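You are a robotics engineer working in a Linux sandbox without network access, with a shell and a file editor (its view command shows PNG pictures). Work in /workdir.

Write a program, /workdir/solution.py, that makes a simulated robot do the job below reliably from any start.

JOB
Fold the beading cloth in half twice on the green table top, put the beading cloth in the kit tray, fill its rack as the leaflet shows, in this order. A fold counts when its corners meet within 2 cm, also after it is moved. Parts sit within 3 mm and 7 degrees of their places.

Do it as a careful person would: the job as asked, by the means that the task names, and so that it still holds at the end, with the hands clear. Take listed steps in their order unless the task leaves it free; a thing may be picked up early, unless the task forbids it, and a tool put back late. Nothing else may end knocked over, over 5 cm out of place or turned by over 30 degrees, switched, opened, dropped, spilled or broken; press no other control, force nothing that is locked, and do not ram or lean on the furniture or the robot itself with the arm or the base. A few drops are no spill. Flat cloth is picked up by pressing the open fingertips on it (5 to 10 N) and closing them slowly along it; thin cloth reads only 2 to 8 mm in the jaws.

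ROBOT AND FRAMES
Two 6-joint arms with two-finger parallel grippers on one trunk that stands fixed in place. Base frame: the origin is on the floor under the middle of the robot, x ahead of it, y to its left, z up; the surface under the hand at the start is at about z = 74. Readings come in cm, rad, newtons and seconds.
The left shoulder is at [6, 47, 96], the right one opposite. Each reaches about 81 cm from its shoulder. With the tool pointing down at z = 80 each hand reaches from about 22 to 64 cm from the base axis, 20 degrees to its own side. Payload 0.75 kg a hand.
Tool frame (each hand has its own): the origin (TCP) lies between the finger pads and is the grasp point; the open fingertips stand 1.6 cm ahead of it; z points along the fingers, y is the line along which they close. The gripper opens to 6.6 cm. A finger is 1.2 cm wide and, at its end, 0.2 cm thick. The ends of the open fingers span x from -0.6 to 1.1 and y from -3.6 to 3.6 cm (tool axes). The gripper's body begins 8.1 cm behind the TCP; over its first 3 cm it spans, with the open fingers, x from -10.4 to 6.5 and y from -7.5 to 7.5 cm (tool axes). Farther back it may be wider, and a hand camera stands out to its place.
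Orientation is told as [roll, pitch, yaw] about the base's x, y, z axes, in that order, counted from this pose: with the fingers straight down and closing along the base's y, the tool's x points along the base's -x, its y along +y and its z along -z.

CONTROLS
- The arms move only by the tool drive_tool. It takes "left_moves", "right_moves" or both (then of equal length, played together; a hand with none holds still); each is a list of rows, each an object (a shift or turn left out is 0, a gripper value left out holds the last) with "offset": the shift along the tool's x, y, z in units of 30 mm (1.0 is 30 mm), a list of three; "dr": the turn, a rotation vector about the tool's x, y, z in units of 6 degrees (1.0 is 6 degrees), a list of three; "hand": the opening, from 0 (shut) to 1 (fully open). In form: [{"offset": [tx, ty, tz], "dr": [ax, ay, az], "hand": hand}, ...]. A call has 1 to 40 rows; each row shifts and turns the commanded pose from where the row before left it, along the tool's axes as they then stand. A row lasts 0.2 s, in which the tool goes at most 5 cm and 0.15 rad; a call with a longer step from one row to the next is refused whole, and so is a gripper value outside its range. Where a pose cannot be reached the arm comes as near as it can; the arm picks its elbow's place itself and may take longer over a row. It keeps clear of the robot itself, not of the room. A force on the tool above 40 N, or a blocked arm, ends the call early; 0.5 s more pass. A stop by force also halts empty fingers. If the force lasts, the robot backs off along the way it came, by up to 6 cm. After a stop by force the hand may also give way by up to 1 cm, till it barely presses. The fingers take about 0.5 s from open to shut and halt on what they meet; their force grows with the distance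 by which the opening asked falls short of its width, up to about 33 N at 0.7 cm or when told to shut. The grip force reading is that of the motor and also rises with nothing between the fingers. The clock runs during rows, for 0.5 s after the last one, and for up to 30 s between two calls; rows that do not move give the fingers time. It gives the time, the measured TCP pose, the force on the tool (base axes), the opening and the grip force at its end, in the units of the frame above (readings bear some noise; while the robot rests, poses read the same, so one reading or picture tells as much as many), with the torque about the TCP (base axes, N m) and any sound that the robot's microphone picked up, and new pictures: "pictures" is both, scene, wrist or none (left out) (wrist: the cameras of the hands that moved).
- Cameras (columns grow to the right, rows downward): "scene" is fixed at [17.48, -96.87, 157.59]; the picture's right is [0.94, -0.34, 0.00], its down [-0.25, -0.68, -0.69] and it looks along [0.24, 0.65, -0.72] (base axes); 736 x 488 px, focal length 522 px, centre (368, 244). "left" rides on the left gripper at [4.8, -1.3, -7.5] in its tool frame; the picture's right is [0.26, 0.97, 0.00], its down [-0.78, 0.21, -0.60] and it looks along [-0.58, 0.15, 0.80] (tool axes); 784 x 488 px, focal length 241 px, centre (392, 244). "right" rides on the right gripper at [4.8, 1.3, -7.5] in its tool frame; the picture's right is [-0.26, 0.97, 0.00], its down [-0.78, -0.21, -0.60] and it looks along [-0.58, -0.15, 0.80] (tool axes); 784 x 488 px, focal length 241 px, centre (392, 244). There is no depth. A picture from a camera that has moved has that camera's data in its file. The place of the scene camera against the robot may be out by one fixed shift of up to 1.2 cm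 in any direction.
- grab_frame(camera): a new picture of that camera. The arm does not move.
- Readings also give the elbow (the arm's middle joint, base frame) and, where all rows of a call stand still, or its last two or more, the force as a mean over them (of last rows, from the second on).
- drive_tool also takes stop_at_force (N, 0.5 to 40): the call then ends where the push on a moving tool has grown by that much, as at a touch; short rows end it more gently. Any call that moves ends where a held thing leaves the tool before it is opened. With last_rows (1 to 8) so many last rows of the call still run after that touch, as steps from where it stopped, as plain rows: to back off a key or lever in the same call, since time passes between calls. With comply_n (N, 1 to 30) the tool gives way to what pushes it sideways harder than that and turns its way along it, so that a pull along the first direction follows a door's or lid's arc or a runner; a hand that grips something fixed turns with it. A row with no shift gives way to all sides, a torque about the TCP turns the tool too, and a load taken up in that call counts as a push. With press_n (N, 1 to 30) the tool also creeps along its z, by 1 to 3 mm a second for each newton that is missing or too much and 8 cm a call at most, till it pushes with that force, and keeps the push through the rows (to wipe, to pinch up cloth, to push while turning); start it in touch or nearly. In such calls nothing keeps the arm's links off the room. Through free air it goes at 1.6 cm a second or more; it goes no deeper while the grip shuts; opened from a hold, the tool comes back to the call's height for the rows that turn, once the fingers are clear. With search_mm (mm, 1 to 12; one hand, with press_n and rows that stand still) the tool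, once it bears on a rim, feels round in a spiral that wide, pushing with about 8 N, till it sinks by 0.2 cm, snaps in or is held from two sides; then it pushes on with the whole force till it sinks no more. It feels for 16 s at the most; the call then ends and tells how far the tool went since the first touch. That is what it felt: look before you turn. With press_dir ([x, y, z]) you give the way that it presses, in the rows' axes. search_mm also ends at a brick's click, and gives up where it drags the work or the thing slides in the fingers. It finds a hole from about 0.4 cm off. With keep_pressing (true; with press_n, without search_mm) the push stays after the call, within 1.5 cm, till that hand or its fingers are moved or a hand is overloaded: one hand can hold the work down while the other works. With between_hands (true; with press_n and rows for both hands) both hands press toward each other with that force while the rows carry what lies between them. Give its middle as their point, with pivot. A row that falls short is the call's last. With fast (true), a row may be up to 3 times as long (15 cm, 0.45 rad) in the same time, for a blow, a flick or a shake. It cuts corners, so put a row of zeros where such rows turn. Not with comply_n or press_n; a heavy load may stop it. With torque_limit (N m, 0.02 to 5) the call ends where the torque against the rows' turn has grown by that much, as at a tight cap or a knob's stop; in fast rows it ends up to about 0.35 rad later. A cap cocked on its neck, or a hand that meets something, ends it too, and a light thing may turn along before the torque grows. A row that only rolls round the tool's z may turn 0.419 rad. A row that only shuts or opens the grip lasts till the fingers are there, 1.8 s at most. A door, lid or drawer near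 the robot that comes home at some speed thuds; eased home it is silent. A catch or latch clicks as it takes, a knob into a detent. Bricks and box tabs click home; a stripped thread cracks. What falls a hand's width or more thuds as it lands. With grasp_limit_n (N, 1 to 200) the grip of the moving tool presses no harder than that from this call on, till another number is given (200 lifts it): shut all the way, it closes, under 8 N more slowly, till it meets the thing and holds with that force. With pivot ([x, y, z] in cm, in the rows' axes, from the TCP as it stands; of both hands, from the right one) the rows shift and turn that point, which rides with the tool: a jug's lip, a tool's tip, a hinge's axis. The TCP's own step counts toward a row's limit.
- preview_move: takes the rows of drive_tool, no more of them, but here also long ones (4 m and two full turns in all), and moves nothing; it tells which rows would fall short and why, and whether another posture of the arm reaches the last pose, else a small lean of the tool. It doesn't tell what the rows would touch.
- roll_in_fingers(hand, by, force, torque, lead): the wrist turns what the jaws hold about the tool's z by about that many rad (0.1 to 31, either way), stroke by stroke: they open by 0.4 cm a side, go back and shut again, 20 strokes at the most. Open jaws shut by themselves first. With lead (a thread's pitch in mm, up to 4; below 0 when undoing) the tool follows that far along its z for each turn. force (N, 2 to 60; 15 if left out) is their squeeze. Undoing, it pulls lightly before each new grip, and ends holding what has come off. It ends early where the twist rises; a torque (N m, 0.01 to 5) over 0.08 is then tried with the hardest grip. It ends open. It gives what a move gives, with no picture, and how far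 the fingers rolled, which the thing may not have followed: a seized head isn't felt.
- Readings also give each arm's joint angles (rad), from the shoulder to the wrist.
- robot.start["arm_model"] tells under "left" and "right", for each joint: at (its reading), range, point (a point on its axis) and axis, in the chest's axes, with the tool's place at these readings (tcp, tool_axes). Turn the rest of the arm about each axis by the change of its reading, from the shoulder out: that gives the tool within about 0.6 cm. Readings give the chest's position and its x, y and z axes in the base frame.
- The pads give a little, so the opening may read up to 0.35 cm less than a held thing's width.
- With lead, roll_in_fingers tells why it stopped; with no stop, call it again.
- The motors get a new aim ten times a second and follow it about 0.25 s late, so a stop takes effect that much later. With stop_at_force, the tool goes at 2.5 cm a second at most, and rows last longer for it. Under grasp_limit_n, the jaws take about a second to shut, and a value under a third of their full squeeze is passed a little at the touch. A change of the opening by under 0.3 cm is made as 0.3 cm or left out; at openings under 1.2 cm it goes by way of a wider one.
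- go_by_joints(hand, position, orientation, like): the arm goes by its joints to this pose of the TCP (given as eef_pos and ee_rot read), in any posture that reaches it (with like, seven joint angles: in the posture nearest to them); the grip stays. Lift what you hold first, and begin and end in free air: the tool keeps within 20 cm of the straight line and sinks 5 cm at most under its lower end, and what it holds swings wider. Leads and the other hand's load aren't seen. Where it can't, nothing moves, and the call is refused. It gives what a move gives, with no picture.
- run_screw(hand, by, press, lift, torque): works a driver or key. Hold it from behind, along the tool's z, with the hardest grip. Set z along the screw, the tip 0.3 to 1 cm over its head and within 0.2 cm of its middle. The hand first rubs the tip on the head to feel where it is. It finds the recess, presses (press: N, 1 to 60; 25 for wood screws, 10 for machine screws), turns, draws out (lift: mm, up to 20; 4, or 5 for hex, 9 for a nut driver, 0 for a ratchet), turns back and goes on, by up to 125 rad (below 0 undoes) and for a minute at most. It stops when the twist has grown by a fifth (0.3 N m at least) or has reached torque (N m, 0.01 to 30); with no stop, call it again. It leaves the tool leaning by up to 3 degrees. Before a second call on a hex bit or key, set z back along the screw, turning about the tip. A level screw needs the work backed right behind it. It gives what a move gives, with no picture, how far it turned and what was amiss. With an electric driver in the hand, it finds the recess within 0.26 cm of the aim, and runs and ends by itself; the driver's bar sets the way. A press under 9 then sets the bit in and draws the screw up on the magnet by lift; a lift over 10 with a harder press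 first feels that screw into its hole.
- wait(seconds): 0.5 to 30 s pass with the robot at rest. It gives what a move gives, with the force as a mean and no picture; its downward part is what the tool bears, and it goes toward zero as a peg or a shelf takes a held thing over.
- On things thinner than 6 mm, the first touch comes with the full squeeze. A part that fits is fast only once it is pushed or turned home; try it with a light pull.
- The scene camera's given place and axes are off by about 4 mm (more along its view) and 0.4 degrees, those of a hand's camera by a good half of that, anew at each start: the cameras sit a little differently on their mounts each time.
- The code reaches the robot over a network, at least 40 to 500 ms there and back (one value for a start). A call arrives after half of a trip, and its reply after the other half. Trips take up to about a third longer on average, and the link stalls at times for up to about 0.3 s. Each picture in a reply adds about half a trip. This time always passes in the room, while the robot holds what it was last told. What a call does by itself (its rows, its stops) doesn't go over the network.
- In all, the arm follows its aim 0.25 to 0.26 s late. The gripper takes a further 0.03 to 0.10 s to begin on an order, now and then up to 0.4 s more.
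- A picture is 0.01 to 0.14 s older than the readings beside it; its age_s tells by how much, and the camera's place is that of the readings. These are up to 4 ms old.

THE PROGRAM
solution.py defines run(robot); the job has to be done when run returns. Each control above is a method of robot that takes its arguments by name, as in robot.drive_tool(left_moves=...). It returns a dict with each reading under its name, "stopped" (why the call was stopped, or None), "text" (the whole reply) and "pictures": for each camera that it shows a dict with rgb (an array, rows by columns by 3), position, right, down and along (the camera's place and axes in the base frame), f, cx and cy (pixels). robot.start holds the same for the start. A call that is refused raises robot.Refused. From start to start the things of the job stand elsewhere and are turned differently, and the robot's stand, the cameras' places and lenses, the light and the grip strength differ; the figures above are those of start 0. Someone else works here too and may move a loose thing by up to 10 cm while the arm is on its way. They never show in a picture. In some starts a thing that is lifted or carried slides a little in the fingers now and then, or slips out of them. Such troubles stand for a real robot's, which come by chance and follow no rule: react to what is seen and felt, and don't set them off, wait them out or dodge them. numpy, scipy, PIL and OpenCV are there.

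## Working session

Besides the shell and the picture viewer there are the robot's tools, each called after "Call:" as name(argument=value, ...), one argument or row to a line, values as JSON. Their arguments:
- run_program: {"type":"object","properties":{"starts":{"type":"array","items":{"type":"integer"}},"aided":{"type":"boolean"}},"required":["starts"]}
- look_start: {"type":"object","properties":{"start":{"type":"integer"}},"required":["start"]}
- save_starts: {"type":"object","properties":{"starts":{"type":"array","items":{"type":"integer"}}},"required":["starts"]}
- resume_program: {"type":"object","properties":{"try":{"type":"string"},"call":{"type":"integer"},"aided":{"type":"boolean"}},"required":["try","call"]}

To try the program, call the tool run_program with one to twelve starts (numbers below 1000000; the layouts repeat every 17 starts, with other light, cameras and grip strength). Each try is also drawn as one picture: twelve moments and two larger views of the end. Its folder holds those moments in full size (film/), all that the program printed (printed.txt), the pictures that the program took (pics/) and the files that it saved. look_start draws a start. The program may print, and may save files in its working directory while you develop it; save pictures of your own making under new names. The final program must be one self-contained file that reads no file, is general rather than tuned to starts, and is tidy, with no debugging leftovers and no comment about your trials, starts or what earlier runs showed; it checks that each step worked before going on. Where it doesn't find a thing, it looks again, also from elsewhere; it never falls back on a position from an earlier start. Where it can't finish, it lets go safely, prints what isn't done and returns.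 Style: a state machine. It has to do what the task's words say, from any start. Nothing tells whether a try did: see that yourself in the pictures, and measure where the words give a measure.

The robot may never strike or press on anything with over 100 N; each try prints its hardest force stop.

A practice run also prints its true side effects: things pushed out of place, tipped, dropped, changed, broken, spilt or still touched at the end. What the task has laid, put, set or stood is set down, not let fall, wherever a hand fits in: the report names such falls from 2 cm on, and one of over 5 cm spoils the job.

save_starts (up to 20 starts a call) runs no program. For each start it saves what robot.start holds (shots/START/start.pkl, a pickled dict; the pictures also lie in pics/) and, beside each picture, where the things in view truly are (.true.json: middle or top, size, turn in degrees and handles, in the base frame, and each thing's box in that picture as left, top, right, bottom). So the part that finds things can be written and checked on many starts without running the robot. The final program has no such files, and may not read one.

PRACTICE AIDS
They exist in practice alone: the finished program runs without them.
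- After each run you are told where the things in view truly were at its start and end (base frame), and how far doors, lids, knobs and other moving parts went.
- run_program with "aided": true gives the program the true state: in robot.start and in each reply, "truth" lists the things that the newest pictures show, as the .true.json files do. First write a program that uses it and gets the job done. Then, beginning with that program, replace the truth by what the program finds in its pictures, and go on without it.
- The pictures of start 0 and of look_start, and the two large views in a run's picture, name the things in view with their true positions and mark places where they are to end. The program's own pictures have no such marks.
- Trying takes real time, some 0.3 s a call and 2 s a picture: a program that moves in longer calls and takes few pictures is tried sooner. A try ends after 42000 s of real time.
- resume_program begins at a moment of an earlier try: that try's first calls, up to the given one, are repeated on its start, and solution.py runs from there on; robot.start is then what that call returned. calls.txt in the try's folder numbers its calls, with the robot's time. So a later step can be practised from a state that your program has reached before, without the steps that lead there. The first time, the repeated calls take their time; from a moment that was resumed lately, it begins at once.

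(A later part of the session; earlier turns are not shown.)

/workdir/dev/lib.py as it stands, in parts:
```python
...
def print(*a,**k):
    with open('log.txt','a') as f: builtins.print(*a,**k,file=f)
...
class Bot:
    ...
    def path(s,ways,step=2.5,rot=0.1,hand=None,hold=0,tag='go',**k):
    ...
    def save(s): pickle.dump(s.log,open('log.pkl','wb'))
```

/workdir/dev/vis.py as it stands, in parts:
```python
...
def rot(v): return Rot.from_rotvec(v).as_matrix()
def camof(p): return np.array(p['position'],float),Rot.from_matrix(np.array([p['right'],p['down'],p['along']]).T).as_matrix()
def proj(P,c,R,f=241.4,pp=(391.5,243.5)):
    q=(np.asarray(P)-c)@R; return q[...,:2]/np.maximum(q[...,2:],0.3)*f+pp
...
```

View /workdir/v/a.png

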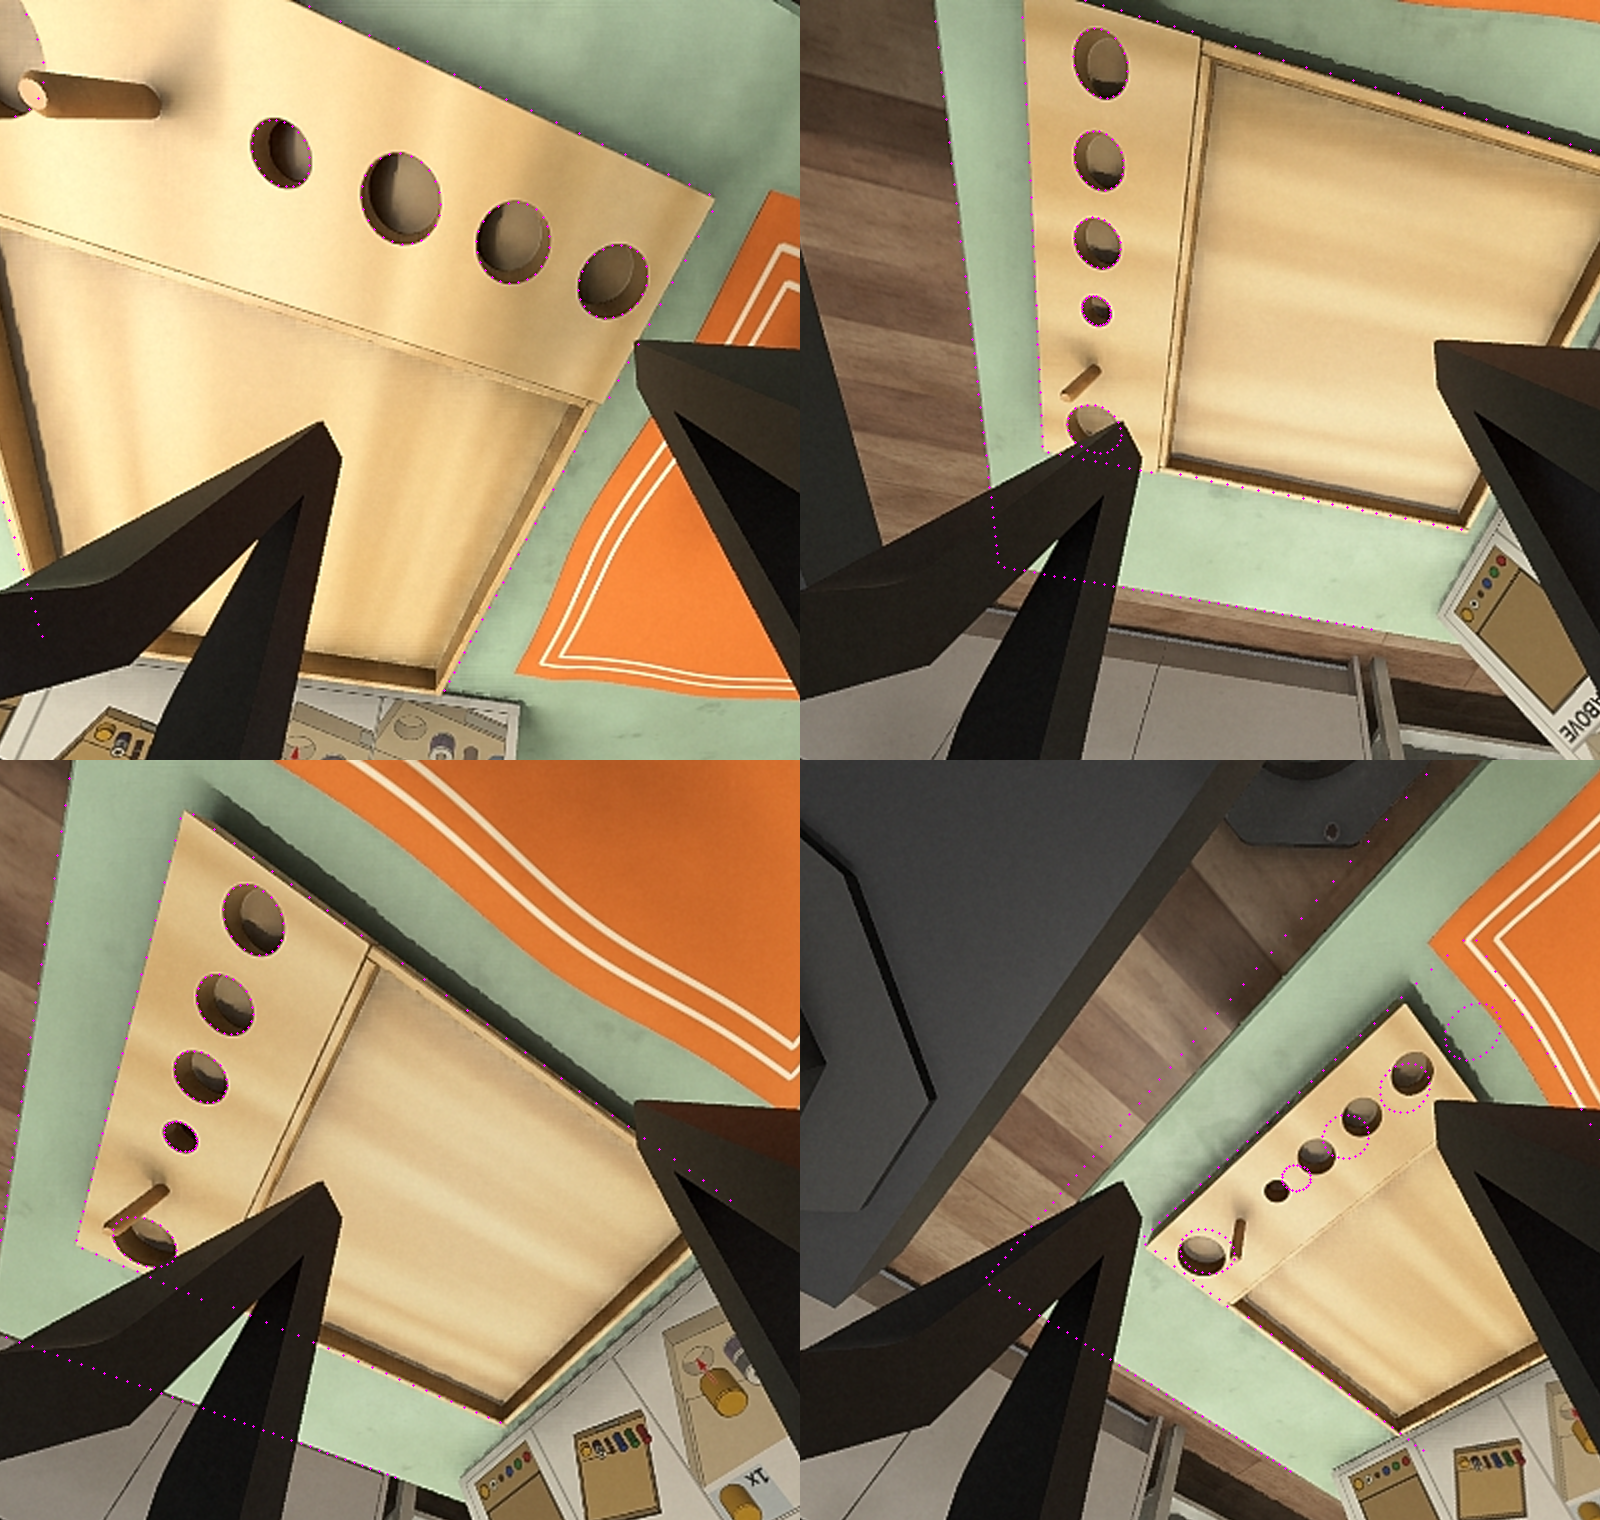

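```bash
cd /workdir
cat >> dev/vis.py <<'E'
def fk(am,q):
    "returns tcp, R, axes(6), points(6) in base frame"
    R=np.eye(3); t=np.array([0,0,96.]); ax=[];pt=[]
    for i in (0,1,3,4,5,6):
        a=np.array(am['axis'][i]); a/=np.linalg.norm(a); p=np.array(am['point'][i]); Ri=rot(a*(q[i]-am['at'][i]))
        ax.append(R@a); pt.append(R@p+t); t=R@(p-Ri@p)+t; R=R@Ri
    return R@np.array(am['tcp'])+t,R@Rot.from_matrix(np.array(am['tool_axes']).T).as_matrix(),np.array(ax),np.array(pt)
E
cat > t4.py <<'E'
import sys,pickle; sys.path.insert(0,'dev')
from vis import *; from lib import rpy
np.set_printoptions(precision=2,suppress=True,linewidth=180)
D=pickle.load(open('poses.pkl','rb'))
AM={s:pickle.load(open(f'shots/{s}/start.pkl','rb'))['arm_model']['right'] for s in (0,6,12)}
MO={0:np.array([-0.027,0.122,-0.142])}
for d in D:
    if d['n']<130 or d['med']>0.3: continue
    r=d['r']; q=r['right_joint angles']; p,R,ax,pt=fk(AM[d['s']],q)
    c,Rc=d['true']; c0,Rc0=d['given']; w=Rot.from_matrix(Rc@Rc0.T).as_rotvec()
    c0=c0+R@MO.get(d['s'],np.zeros(3))
    J=np.vstack([np.cross(ax,c0-pt).T,ax.T]); dq=np.linalg.solve(J,np.r_[c-c0,w])
    print(d['s'],d['n'],'q',np.delete(q,2),'dq',np.degrees(dq).round(1),'dtcp',(c-c0+np.cross(w,p-c0)),'fk',p-r['right_eef_pos'],'camside %.2f'%(np.cross(-R[:,0],[0,0,-1])@ax[3]))
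E
python3 t4.py
```

```text
0 225 q [ 0.5   0.13  2.09  0.01  0.91 -0.12] dq [-1.9 -0.6  0.7  4.  -0.4 -3.6] dtcp [-0.17 -0.16  0.05] fk [-0.06 -0.01 -0.03] camside -0.09
0 146 q [ 0.56  0.36  1.54  0.01  1.25 -0.61] dq [-1.7 -0.8  1.4  3.8 -1.1 -3.3] dtcp [-0.22 -0.21 -0.07] fk [ 0.07 -0.02  0.04] camside -0.54
0 216 q [0.36 0.2  1.57 0.01 1.38 1.46] dq [-2.  -1.1  1.3  4.4 -1.  -3.6] dtcp [-0.3  -0.06  0.12] fk [-0.02 -0.   -0.03] camside 0.97
0 138 q [ 0.79 -0.2   2.35 -0.12  0.36  0.14] dq [-2.2 -0.9 -0.   5.7  1.  -5.3] dtcp [ 0.33 -0.77  0.32] fk [ 0.03 -0.02 -0.  ] camside 0.03
0 150 q [ 0.69  0.09  2.17 -0.01  0.87  1.29] dq [-1.9 -1.4  1.7  4.2 -1.4 -3.6] dtcp [-0.38 -0.25  0.1 ] fk [-0.02 -0.01 -0.02] camside 0.74
0 187 q [ 0.53  0.36  1.5  -0.    1.29  1.27] dq [-2.2 -1.4  1.5  4.6 -1.  -3.7] dtcp [-0.2  -0.34  0.33] fk [-0.    0.03  0.02] camside 0.91
0 202 q [ 0.42 -0.41  2.29  0.18  0.83 -0.35] dq [-1.2 -0.7 -0.3  2.7  0.8 -1.9] dtcp [-0.08  0.05  0.58] fk [-0.   -0.05 -0.05] camside -0.21
0 202 q [ 0.89 -0.36  2.31 -0.47  0.97  1.62] dq [-1.7 -0.5  0.8  3.9 -0.6 -3.1] dtcp [-0.58 -0.33 -0.63] fk [-0.01 -0.    0.01] camside 0.84
0 189 q [0.73 0.11 2.15 0.01 0.88 1.74] dq [-2.  -1.   1.1  4.4 -0.7 -3.8] dtcp [-0.25 -0.17  0.12] fk [-0.02  0.05  0.01] camside 0.76
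0 222 q [ 0.77  0.29  1.56 -0.01  1.29  0.48] dq [-1.8 -0.8  1.2  4.  -0.7 -3.4] dtcp [-0.25 -0.24 -0.03] fk [ 0.02 -0.01 -0.04] camside 0.44
0 216 q [0.41 0.38 1.31 0.01 1.44 1.49] dq [-2.  -0.9  1.3  4.4 -0.9 -3.6] dtcp [-0.21 -0.18  0.05] fk [0.02 0.01 0.02] camside 0.99
0 175 q [ 0.9   0.14  2.05 -0.02  0.95 -0.26] dq [-1.7 -0.7  1.1  3.6 -0.7 -3.3] dtcp [-0.21 -0.3  -0.06] fk [ 0.02  0.   -0.  ] camside -0.22
0 180 q [ 0.86  0.38  1.65 -0.    1.11  0.85] dq [-1.7 -0.9  1.2  4.1 -0.6 -3.4] dtcp [-0.22 -0.32  0.11] fk [-0.02  0.03  0.03] camside 0.67
6 190 q [ 0.46  0.19  2.03  0.01  0.92 -0.16] dq [-0.5  0.2  0.3  0.7 -0.7 -1.8] dtcp [ 0.09 -0.11 -0.21] fk [ 0.01 -0.03 -0.04] camside -0.12
6 182 q [ 0.53  0.46  1.36  0.    1.33 -0.64] dq [-0.4  0.1  0.5  0.8 -0.8 -1.7] dtcp [ 0.09 -0.04 -0.28] fk [-0.03 -0.01 -0.  ] camside -0.58
6 144 q [0.33 0.33 1.4  0.01 1.43 1.43] dq [-0.4 -0.3  1.2  0.4 -0.9 -1.6] dtcp [-0.14 -0.22 -0.35] fk [ 0.02 -0.03 -0.02] camside 0.98
6 241 q [ 0.13  0.03  2.21  0.42  0.65 -0.95] dq [-0.1  0.3  0.   0.5 -0.6 -1.3] dtcp [ 0.17  0.   -0.12] fk [ 0.01  0.03 -0.01] camside -0.43
6 136 q [ 0.77 -0.17  2.32 -0.14  0.36  0.14] dq [-1.4  0.3  0.   3.9 -0.8 -5.1] dtcp [ 0.39 -0.21 -0.09] fk [-0.01  0.01 -0.06] camside 0.01
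6 201 q [ 0.33 -0.04  2.01  0.01  1.19  0.51] dq [-0.8  0.3  0.4  0.7 -0.7 -2.1] dtcp [ 0.13 -0.21 -0.33] fk [0.01 0.02 0.04] camside 0.45
6 222 q [ 0.42 -0.36  2.25  0.17  0.81 -0.35] dq [-0.6  0.6  0.1  1.  -0.8 -1.9] dtcp [ 0.3  -0.01 -0.27] fk [-0.02  0.01 -0.  ] camside -0.21
6 206 q [ 0.88 -0.35  2.3  -0.47  0.97  1.61] dq [-1.7 -0.3  0.7  1.2 -1.4 -2.9] dtcp [ 0.21 -0.43 -0.32] fk [-0.02  0.02  0.03] camside 0.83
6 213 q [ 0.57  0.17  1.81 -0.    1.17  1.48] dq [-1.  -0.3  0.9  1.  -0.7 -2.4] dtcp [-0.   -0.44 -0.23] fk [-0.01  0.01 -0.  ] camside 0.91
6 145 q [ 0.55  0.59  1.34  0.    1.22 -0.58] dq [-0.4  0.2  0.   0.8 -0.4 -1.7] dtcp [ 0.12 -0.01 -0.17] fk [0.01 0.04 0.01] camside -0.52
6 190 q [ 0.74  0.34  1.48 -0.01  1.32  0.46] dq [-0.8 -0.2  0.6  0.8 -0.8 -2. ] dtcp [ 0.22 -0.29 -0.2 ] fk [-0.02  0.01  0.01] camside 0.43
6 180 q [0.37 0.59 0.97 0.01 1.59 1.46] dq [-0.4 -0.3  1.2  0.4 -0.9 -1.6] dtcp [-0.02 -0.21 -0.38] fk [-0.01 -0.02 -0.03] camside 0.99
6 141 q [ 0.89  0.14  2.05 -0.02  0.95 -0.27] dq [-0.9 -0.1  0.4  1.  -0.7 -2.3] dtcp [ 0.16 -0.15 -0.13] fk [ 0.01 -0.    0.  ] camside -0.22
6 136 q [ 0.53  0.55  1.31  0.01  1.29 -0.28] dq [-0.5  0.1  0.4  0.9 -0.8 -1.7] dtcp [ 0.12 -0.09 -0.29] fk [-0.03  0.01 -0.01] camside -0.27
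6 179 q [0.47 0.2  1.76 0.01 1.19 1.17] dq [-0.9 -0.1  0.7  0.8 -0.7 -2.2] dtcp [ 0.03 -0.35 -0.29] fk [ 0.01 -0.03 -0.04] camside 0.86
12 195 q [ 0.53  0.09  2.16  0.01  0.88 -0.09] dq [-1.8  1.2 -1.8  2.2  4.2 -1.6] dtcp [-0.15 -0.57  0.06] fk [0.   0.02 0.02] camside -0.07
12 220 q [0.4  0.08 1.72 0.01 1.34 1.5 ] dq [-2.   1.8 -2.8  2.1  4.4 -1.4] dtcp [ 0.12 -0.59  0.27] fk [-0.01 -0.03  0.02] camside 0.97
12 143 q [ 0.16 -0.13  2.4   0.44  0.62 -0.94] dq [-1.3  1.8 -1.9  2.6  4.1 -1.3] dtcp [-0.07  0.28 -0.09] fk [-0.04 -0.03 -0.05] camside -0.40
12 151 q [-0.03 -0.12  2.15  0.49  0.86  0.31] dq [-0.8  2.8 -3.2  1.9  4.7  0.1] dtcp [0.41 0.44 0.07] fk [-0.02  0.05 -0.03] camside 0.50
12 182 q [0.58 0.26 1.66 0.   1.24 1.31] dq [-2.1  1.1 -2.9  2.2  4.8 -1.3] dtcp [ 0.25 -0.73  0.62] fk [ 0.01  0.01 -0.03] camside 0.91
12 186 q [ 0.36  0.1   1.92 -0.1   1.01  1.44] dq [-1.5  2.5 -3.4  2.2  4.7 -1.3] dtcp [ 0.22 -0.38 -0.17] fk [0.   0.01 0.02] camside 0.88
12 180 q [ 0.25 -0.06  2.02  0.02  1.18  0.58] dq [-0.9  2.8 -3.1  1.6  4.4 -0.4] dtcp [ 0.1   0.07 -0.04] fk [-0.04 -0.   -0.01] camside 0.52
12 181 q [0.25 0.2  1.84 0.01 1.1  1.15] dq [-0.9  2.7 -3.7  1.7  5.1 -0.5] dtcp [ 0.17 -0.05 -0.04] fk [ 0.01 -0.02  0.04] camside 0.82
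12 171 q [0.34 0.17 1.6  0.01 1.39 0.68] dq [-0.9  2.6 -3.2  1.5  4.6 -0.4] dtcp [-0.   -0.11 -0.15] fk [ 0.02 -0.01  0.01] camside 0.62
```

```bash
cd /workdir
cat > t5.py <<'E'
import sys,pickle,json; sys.path.insert(0,'dev')
from vis import *
np.set_printoptions(precision=2,suppress=True,linewidth=180)
rng=np.random.default_rng(0); rows={}
for s in range(17):
    r=pickle.load(open(f'shots/{s}/start.pkl','rb')); th=sum([json.load(open(f'shots/{s}/pics/000_{c}.true.json'))['things'] for c in ('scene','left','right')],[])
    T=np.array([t for t in th if t['name']=='green table top'][0]['top']); C=np.array([t for t in th if t['name']=='beading cloth'][0]['centre'])
    for cn,p in r['pictures'].items():
        c,R=camof(p); im=cv2.GaussianBlur(p['rgb'].astype(np.float32),(0,0),1); out=[]
        for nm,ctr,ext in (('table',T+[5,30,0],(20,22)),('cloth',C,(12,12)),('tray',T+[-4.5,-33.5,0.5],(9,9)),('blue',T+[42,20,0],(8,30)),('floor',T+[-36,0,0],(3,40))):
            P=ctr+np.c_[rng.uniform(-1,1,(500,2))*ext,np.zeros(500)]; u=proj(P,c,R,p['f'],(p['cx'],p['cy']))
            ok=(u>0).all(1)&(u[:,0]<im.shape[1]-1)&(u[:,1]<487); v=im[u[ok,1].astype(int),u[ok,0].astype(int)]; v=v[v.max(1)>75]
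            if len(v)<60: out.append([np.nan]*3); continue
            l=np.log(v+10); out.append([np.median(l[:,0]-l[:,1]),np.median(l[:,2]-l[:,1]),np.median(v[:,1])])
        rows.setdefault(cn,[]).append(out)
for cn,a in rows.items():
    a=np.array(a); print(cn)
    for i,nm in enumerate(('table','cloth','tray','blue','floor')):
        d=a[:,i]-a[:,0]*[1,1,0]
        if np.isfinite(a[:,i]).any(): print('  ',nm,np.nanmin(a[:,i],0),np.nanmax(a[:,i],0),' rel',np.nanmin(d,0)[:2],np.nanmax(d,0)[:2])
E
python3 t5.py 2>/dev/null; python3 - <<'E'
from PIL import Image
M=Image.new('RGB',(1600,1000))
M.paste(Image.open('/workdir/runs/005_start0/pics/037_left.png').crop((330,0,580,420)).resize((600,1000),Image.BICUBIC),(0,0))
M.paste(Image.open('/workdir/runs/005_start6/pics/037_left.png').crop((560,100,784,324)).resize((500,500),Image.BICUBIC),(600,0))
M.paste(Image.open('/workdir/runs/005_start12/pics/036_left.png').crop((370,80,650,360)).resize((500,500),Image.BICUBIC),(1100,0))
M.paste(Image.open('/workdir/runs/005_start12/pics/002_left.png').crop((170,0,600,230)).resize((1000,500),Image.BICUBIC),(600,500))
M.save('/workdir/v/a.png')
E
```

```text
scene
   table [ -0.14  -0.25 150.33] [ -0.03  -0.14 218.11]  rel [0. 0.] [0. 0.]
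   cloth [ 0.48 -0.81 99.39] [  0.69  -0.62 149.73]  rel [ 0.56 -0.61] [ 0.71 -0.45]
   tray [ -0.04  -0.39 104.6 ] [  0.18  -0.01 230.6 ]  rel [ 0.1 -0.2] [0.27 0.14]
   blue [ -0.16  -0.16 139.47] [  0.09   0.06 194.51]  rel [-0.02  0.05] [0.14 0.25]
   floor [-0.05 -0.27 71.84] [  0.21   0.   119.15]  rel [ 0.08 -0.05] [0.25 0.18]
right
   table [ -0.14  -0.26 130.66] [ -0.03  -0.15 199.74]  rel [0. 0.] [0. 0.]
   cloth [  0.46  -0.82 102.79] [  0.68  -0.63 155.62]  rel [ 0.53 -0.61] [ 0.71 -0.4 ]
   tray [  0.03  -0.39 149.53] [  0.22  -0.23 244.97]  rel [ 0.1  -0.24] [ 0.26 -0.02]
   blue [ -0.17  -0.03 132.87] [ -0.05   0.06 200.17]  rel [-0.03  0.2 ] [-0.01  0.25]
   floor [ 0.14 -0.31 79.14] [  0.25  -0.19 154.64]  rel [ 0.26 -0.09] [ 0.3  -0.01]
left
   table [ -0.13  -0.25 147.55] [ -0.04  -0.14 235.27]  rel [0. 0.] [0. 0.]
   cloth [  0.4   -0.81 102.14] [  0.68  -0.65 166.7 ]  rel [ 0.48 -0.59] [ 0.71 -0.4 ]
   tray [-0.02 -0.44 89.23] [  0.23  -0.21 233.9 ]  rel [ 0.02 -0.21] [0.29 0.02]
   blue [ -0.15  -0.02 135.54] [ -0.05   0.09 225.27]  rel [-0.02  0.22] [-0.01  0.25]
   floor [ 0.2  -0.19 65.42] [ 0.2  -0.19 65.42]  rel [ 0.29 -0.02] [ 0.29 -0.02]
```

View /workdir/v/a.png

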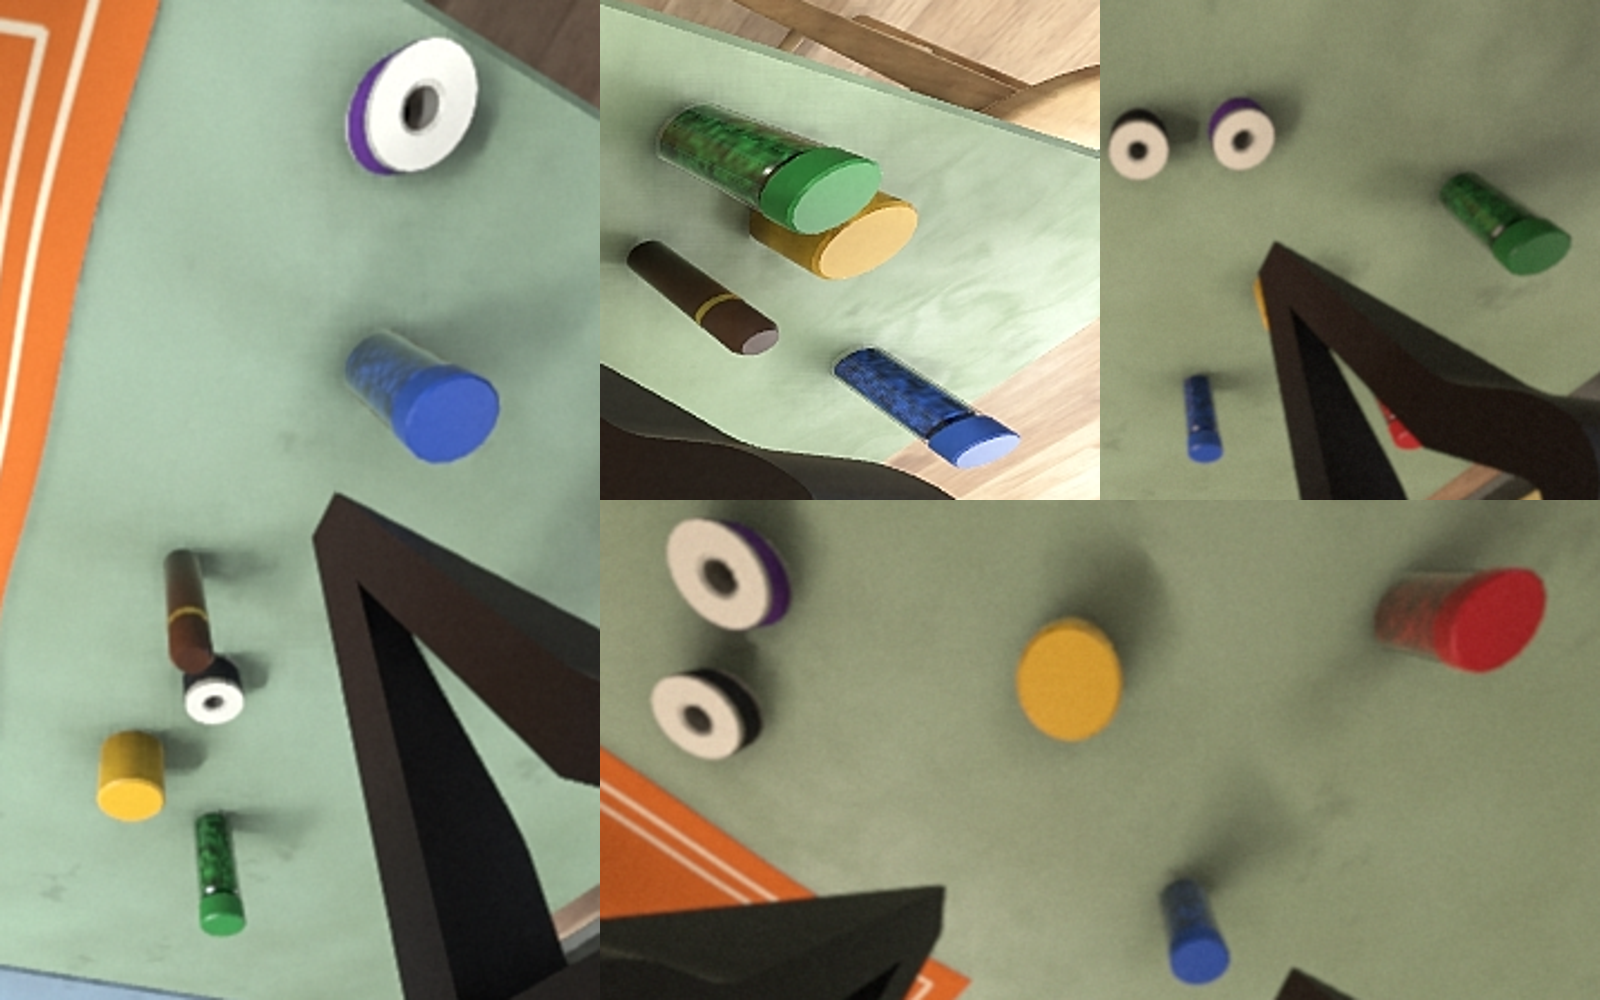

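```bash
cd /workdir; cat > t6.py <<'E'
import sys; sys.path.insert(0,'dev')
from vis import *
np.set_printoptions(precision=2,suppress=True,linewidth=180)
R=Rot.from_matrix(np.array([[-0.2555,0.9668,0],[-0.7756,-0.205,-0.597],[-0.5772,-0.1525,0.8022]]).T).as_matrix(); c=np.array([4.76,1.27,-7.52])+[-0.027,0.122,-0.142]
def tri(sg,l):
    s=least_squares(lambda P:np.concatenate([proj((P+[0,o/2,0])*[1,sg,1],c,R)-u for o,u in l]),[0,1,-3.]); return s.x.round(2).tolist()
print([tri(-1,[(6.59,a),(3.3,b)]) for a,b in [((148,297),(205,283)),((90,305),(150,291)),((50,318),(122,301)),((20,345),(95,328)),((8,375),(83,362)),((22,402),(97,391)),((251,455),(308,450)),((272,448),(328,445))]])
print([tri(1,[(3.3,a),(0,b)]) for a,b in [((562,203),(456,226)),((640,186),(490,216)),((680,193),(520,225)),((720,228),(545,260)),((738,270),(554,300)),((735,300),(555,325))]])
print([tri(1,[(6.59,a),(3.3,b)]) for a,b in [((613,427),(525,432)),((595,420),(515,422))]])
E
python3 t6.py
```

```text
[[1.87, 2.2, -3.71], [2.3, 2.89, -4.16], [2.76, 2.24, -4.95], [2.66, 2.4, -5.39], [2.31, 2.66, -5.71], [1.86, 2.61, -5.97], [-2.32, 1.01, -5.88], [-2.58, 0.62, -5.72]]
[[2.36, 1.88, -4.25], [2.95, 2.19, -5.07], [2.86, 2.47, -5.24], [2.61, 2.59, -5.63], [2.35, 2.55, -5.96], [2.08, 2.53, -6.09]]
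[[-1.91, 0.85, -5.99], [-2.32, 0.78, -5.72]]
```

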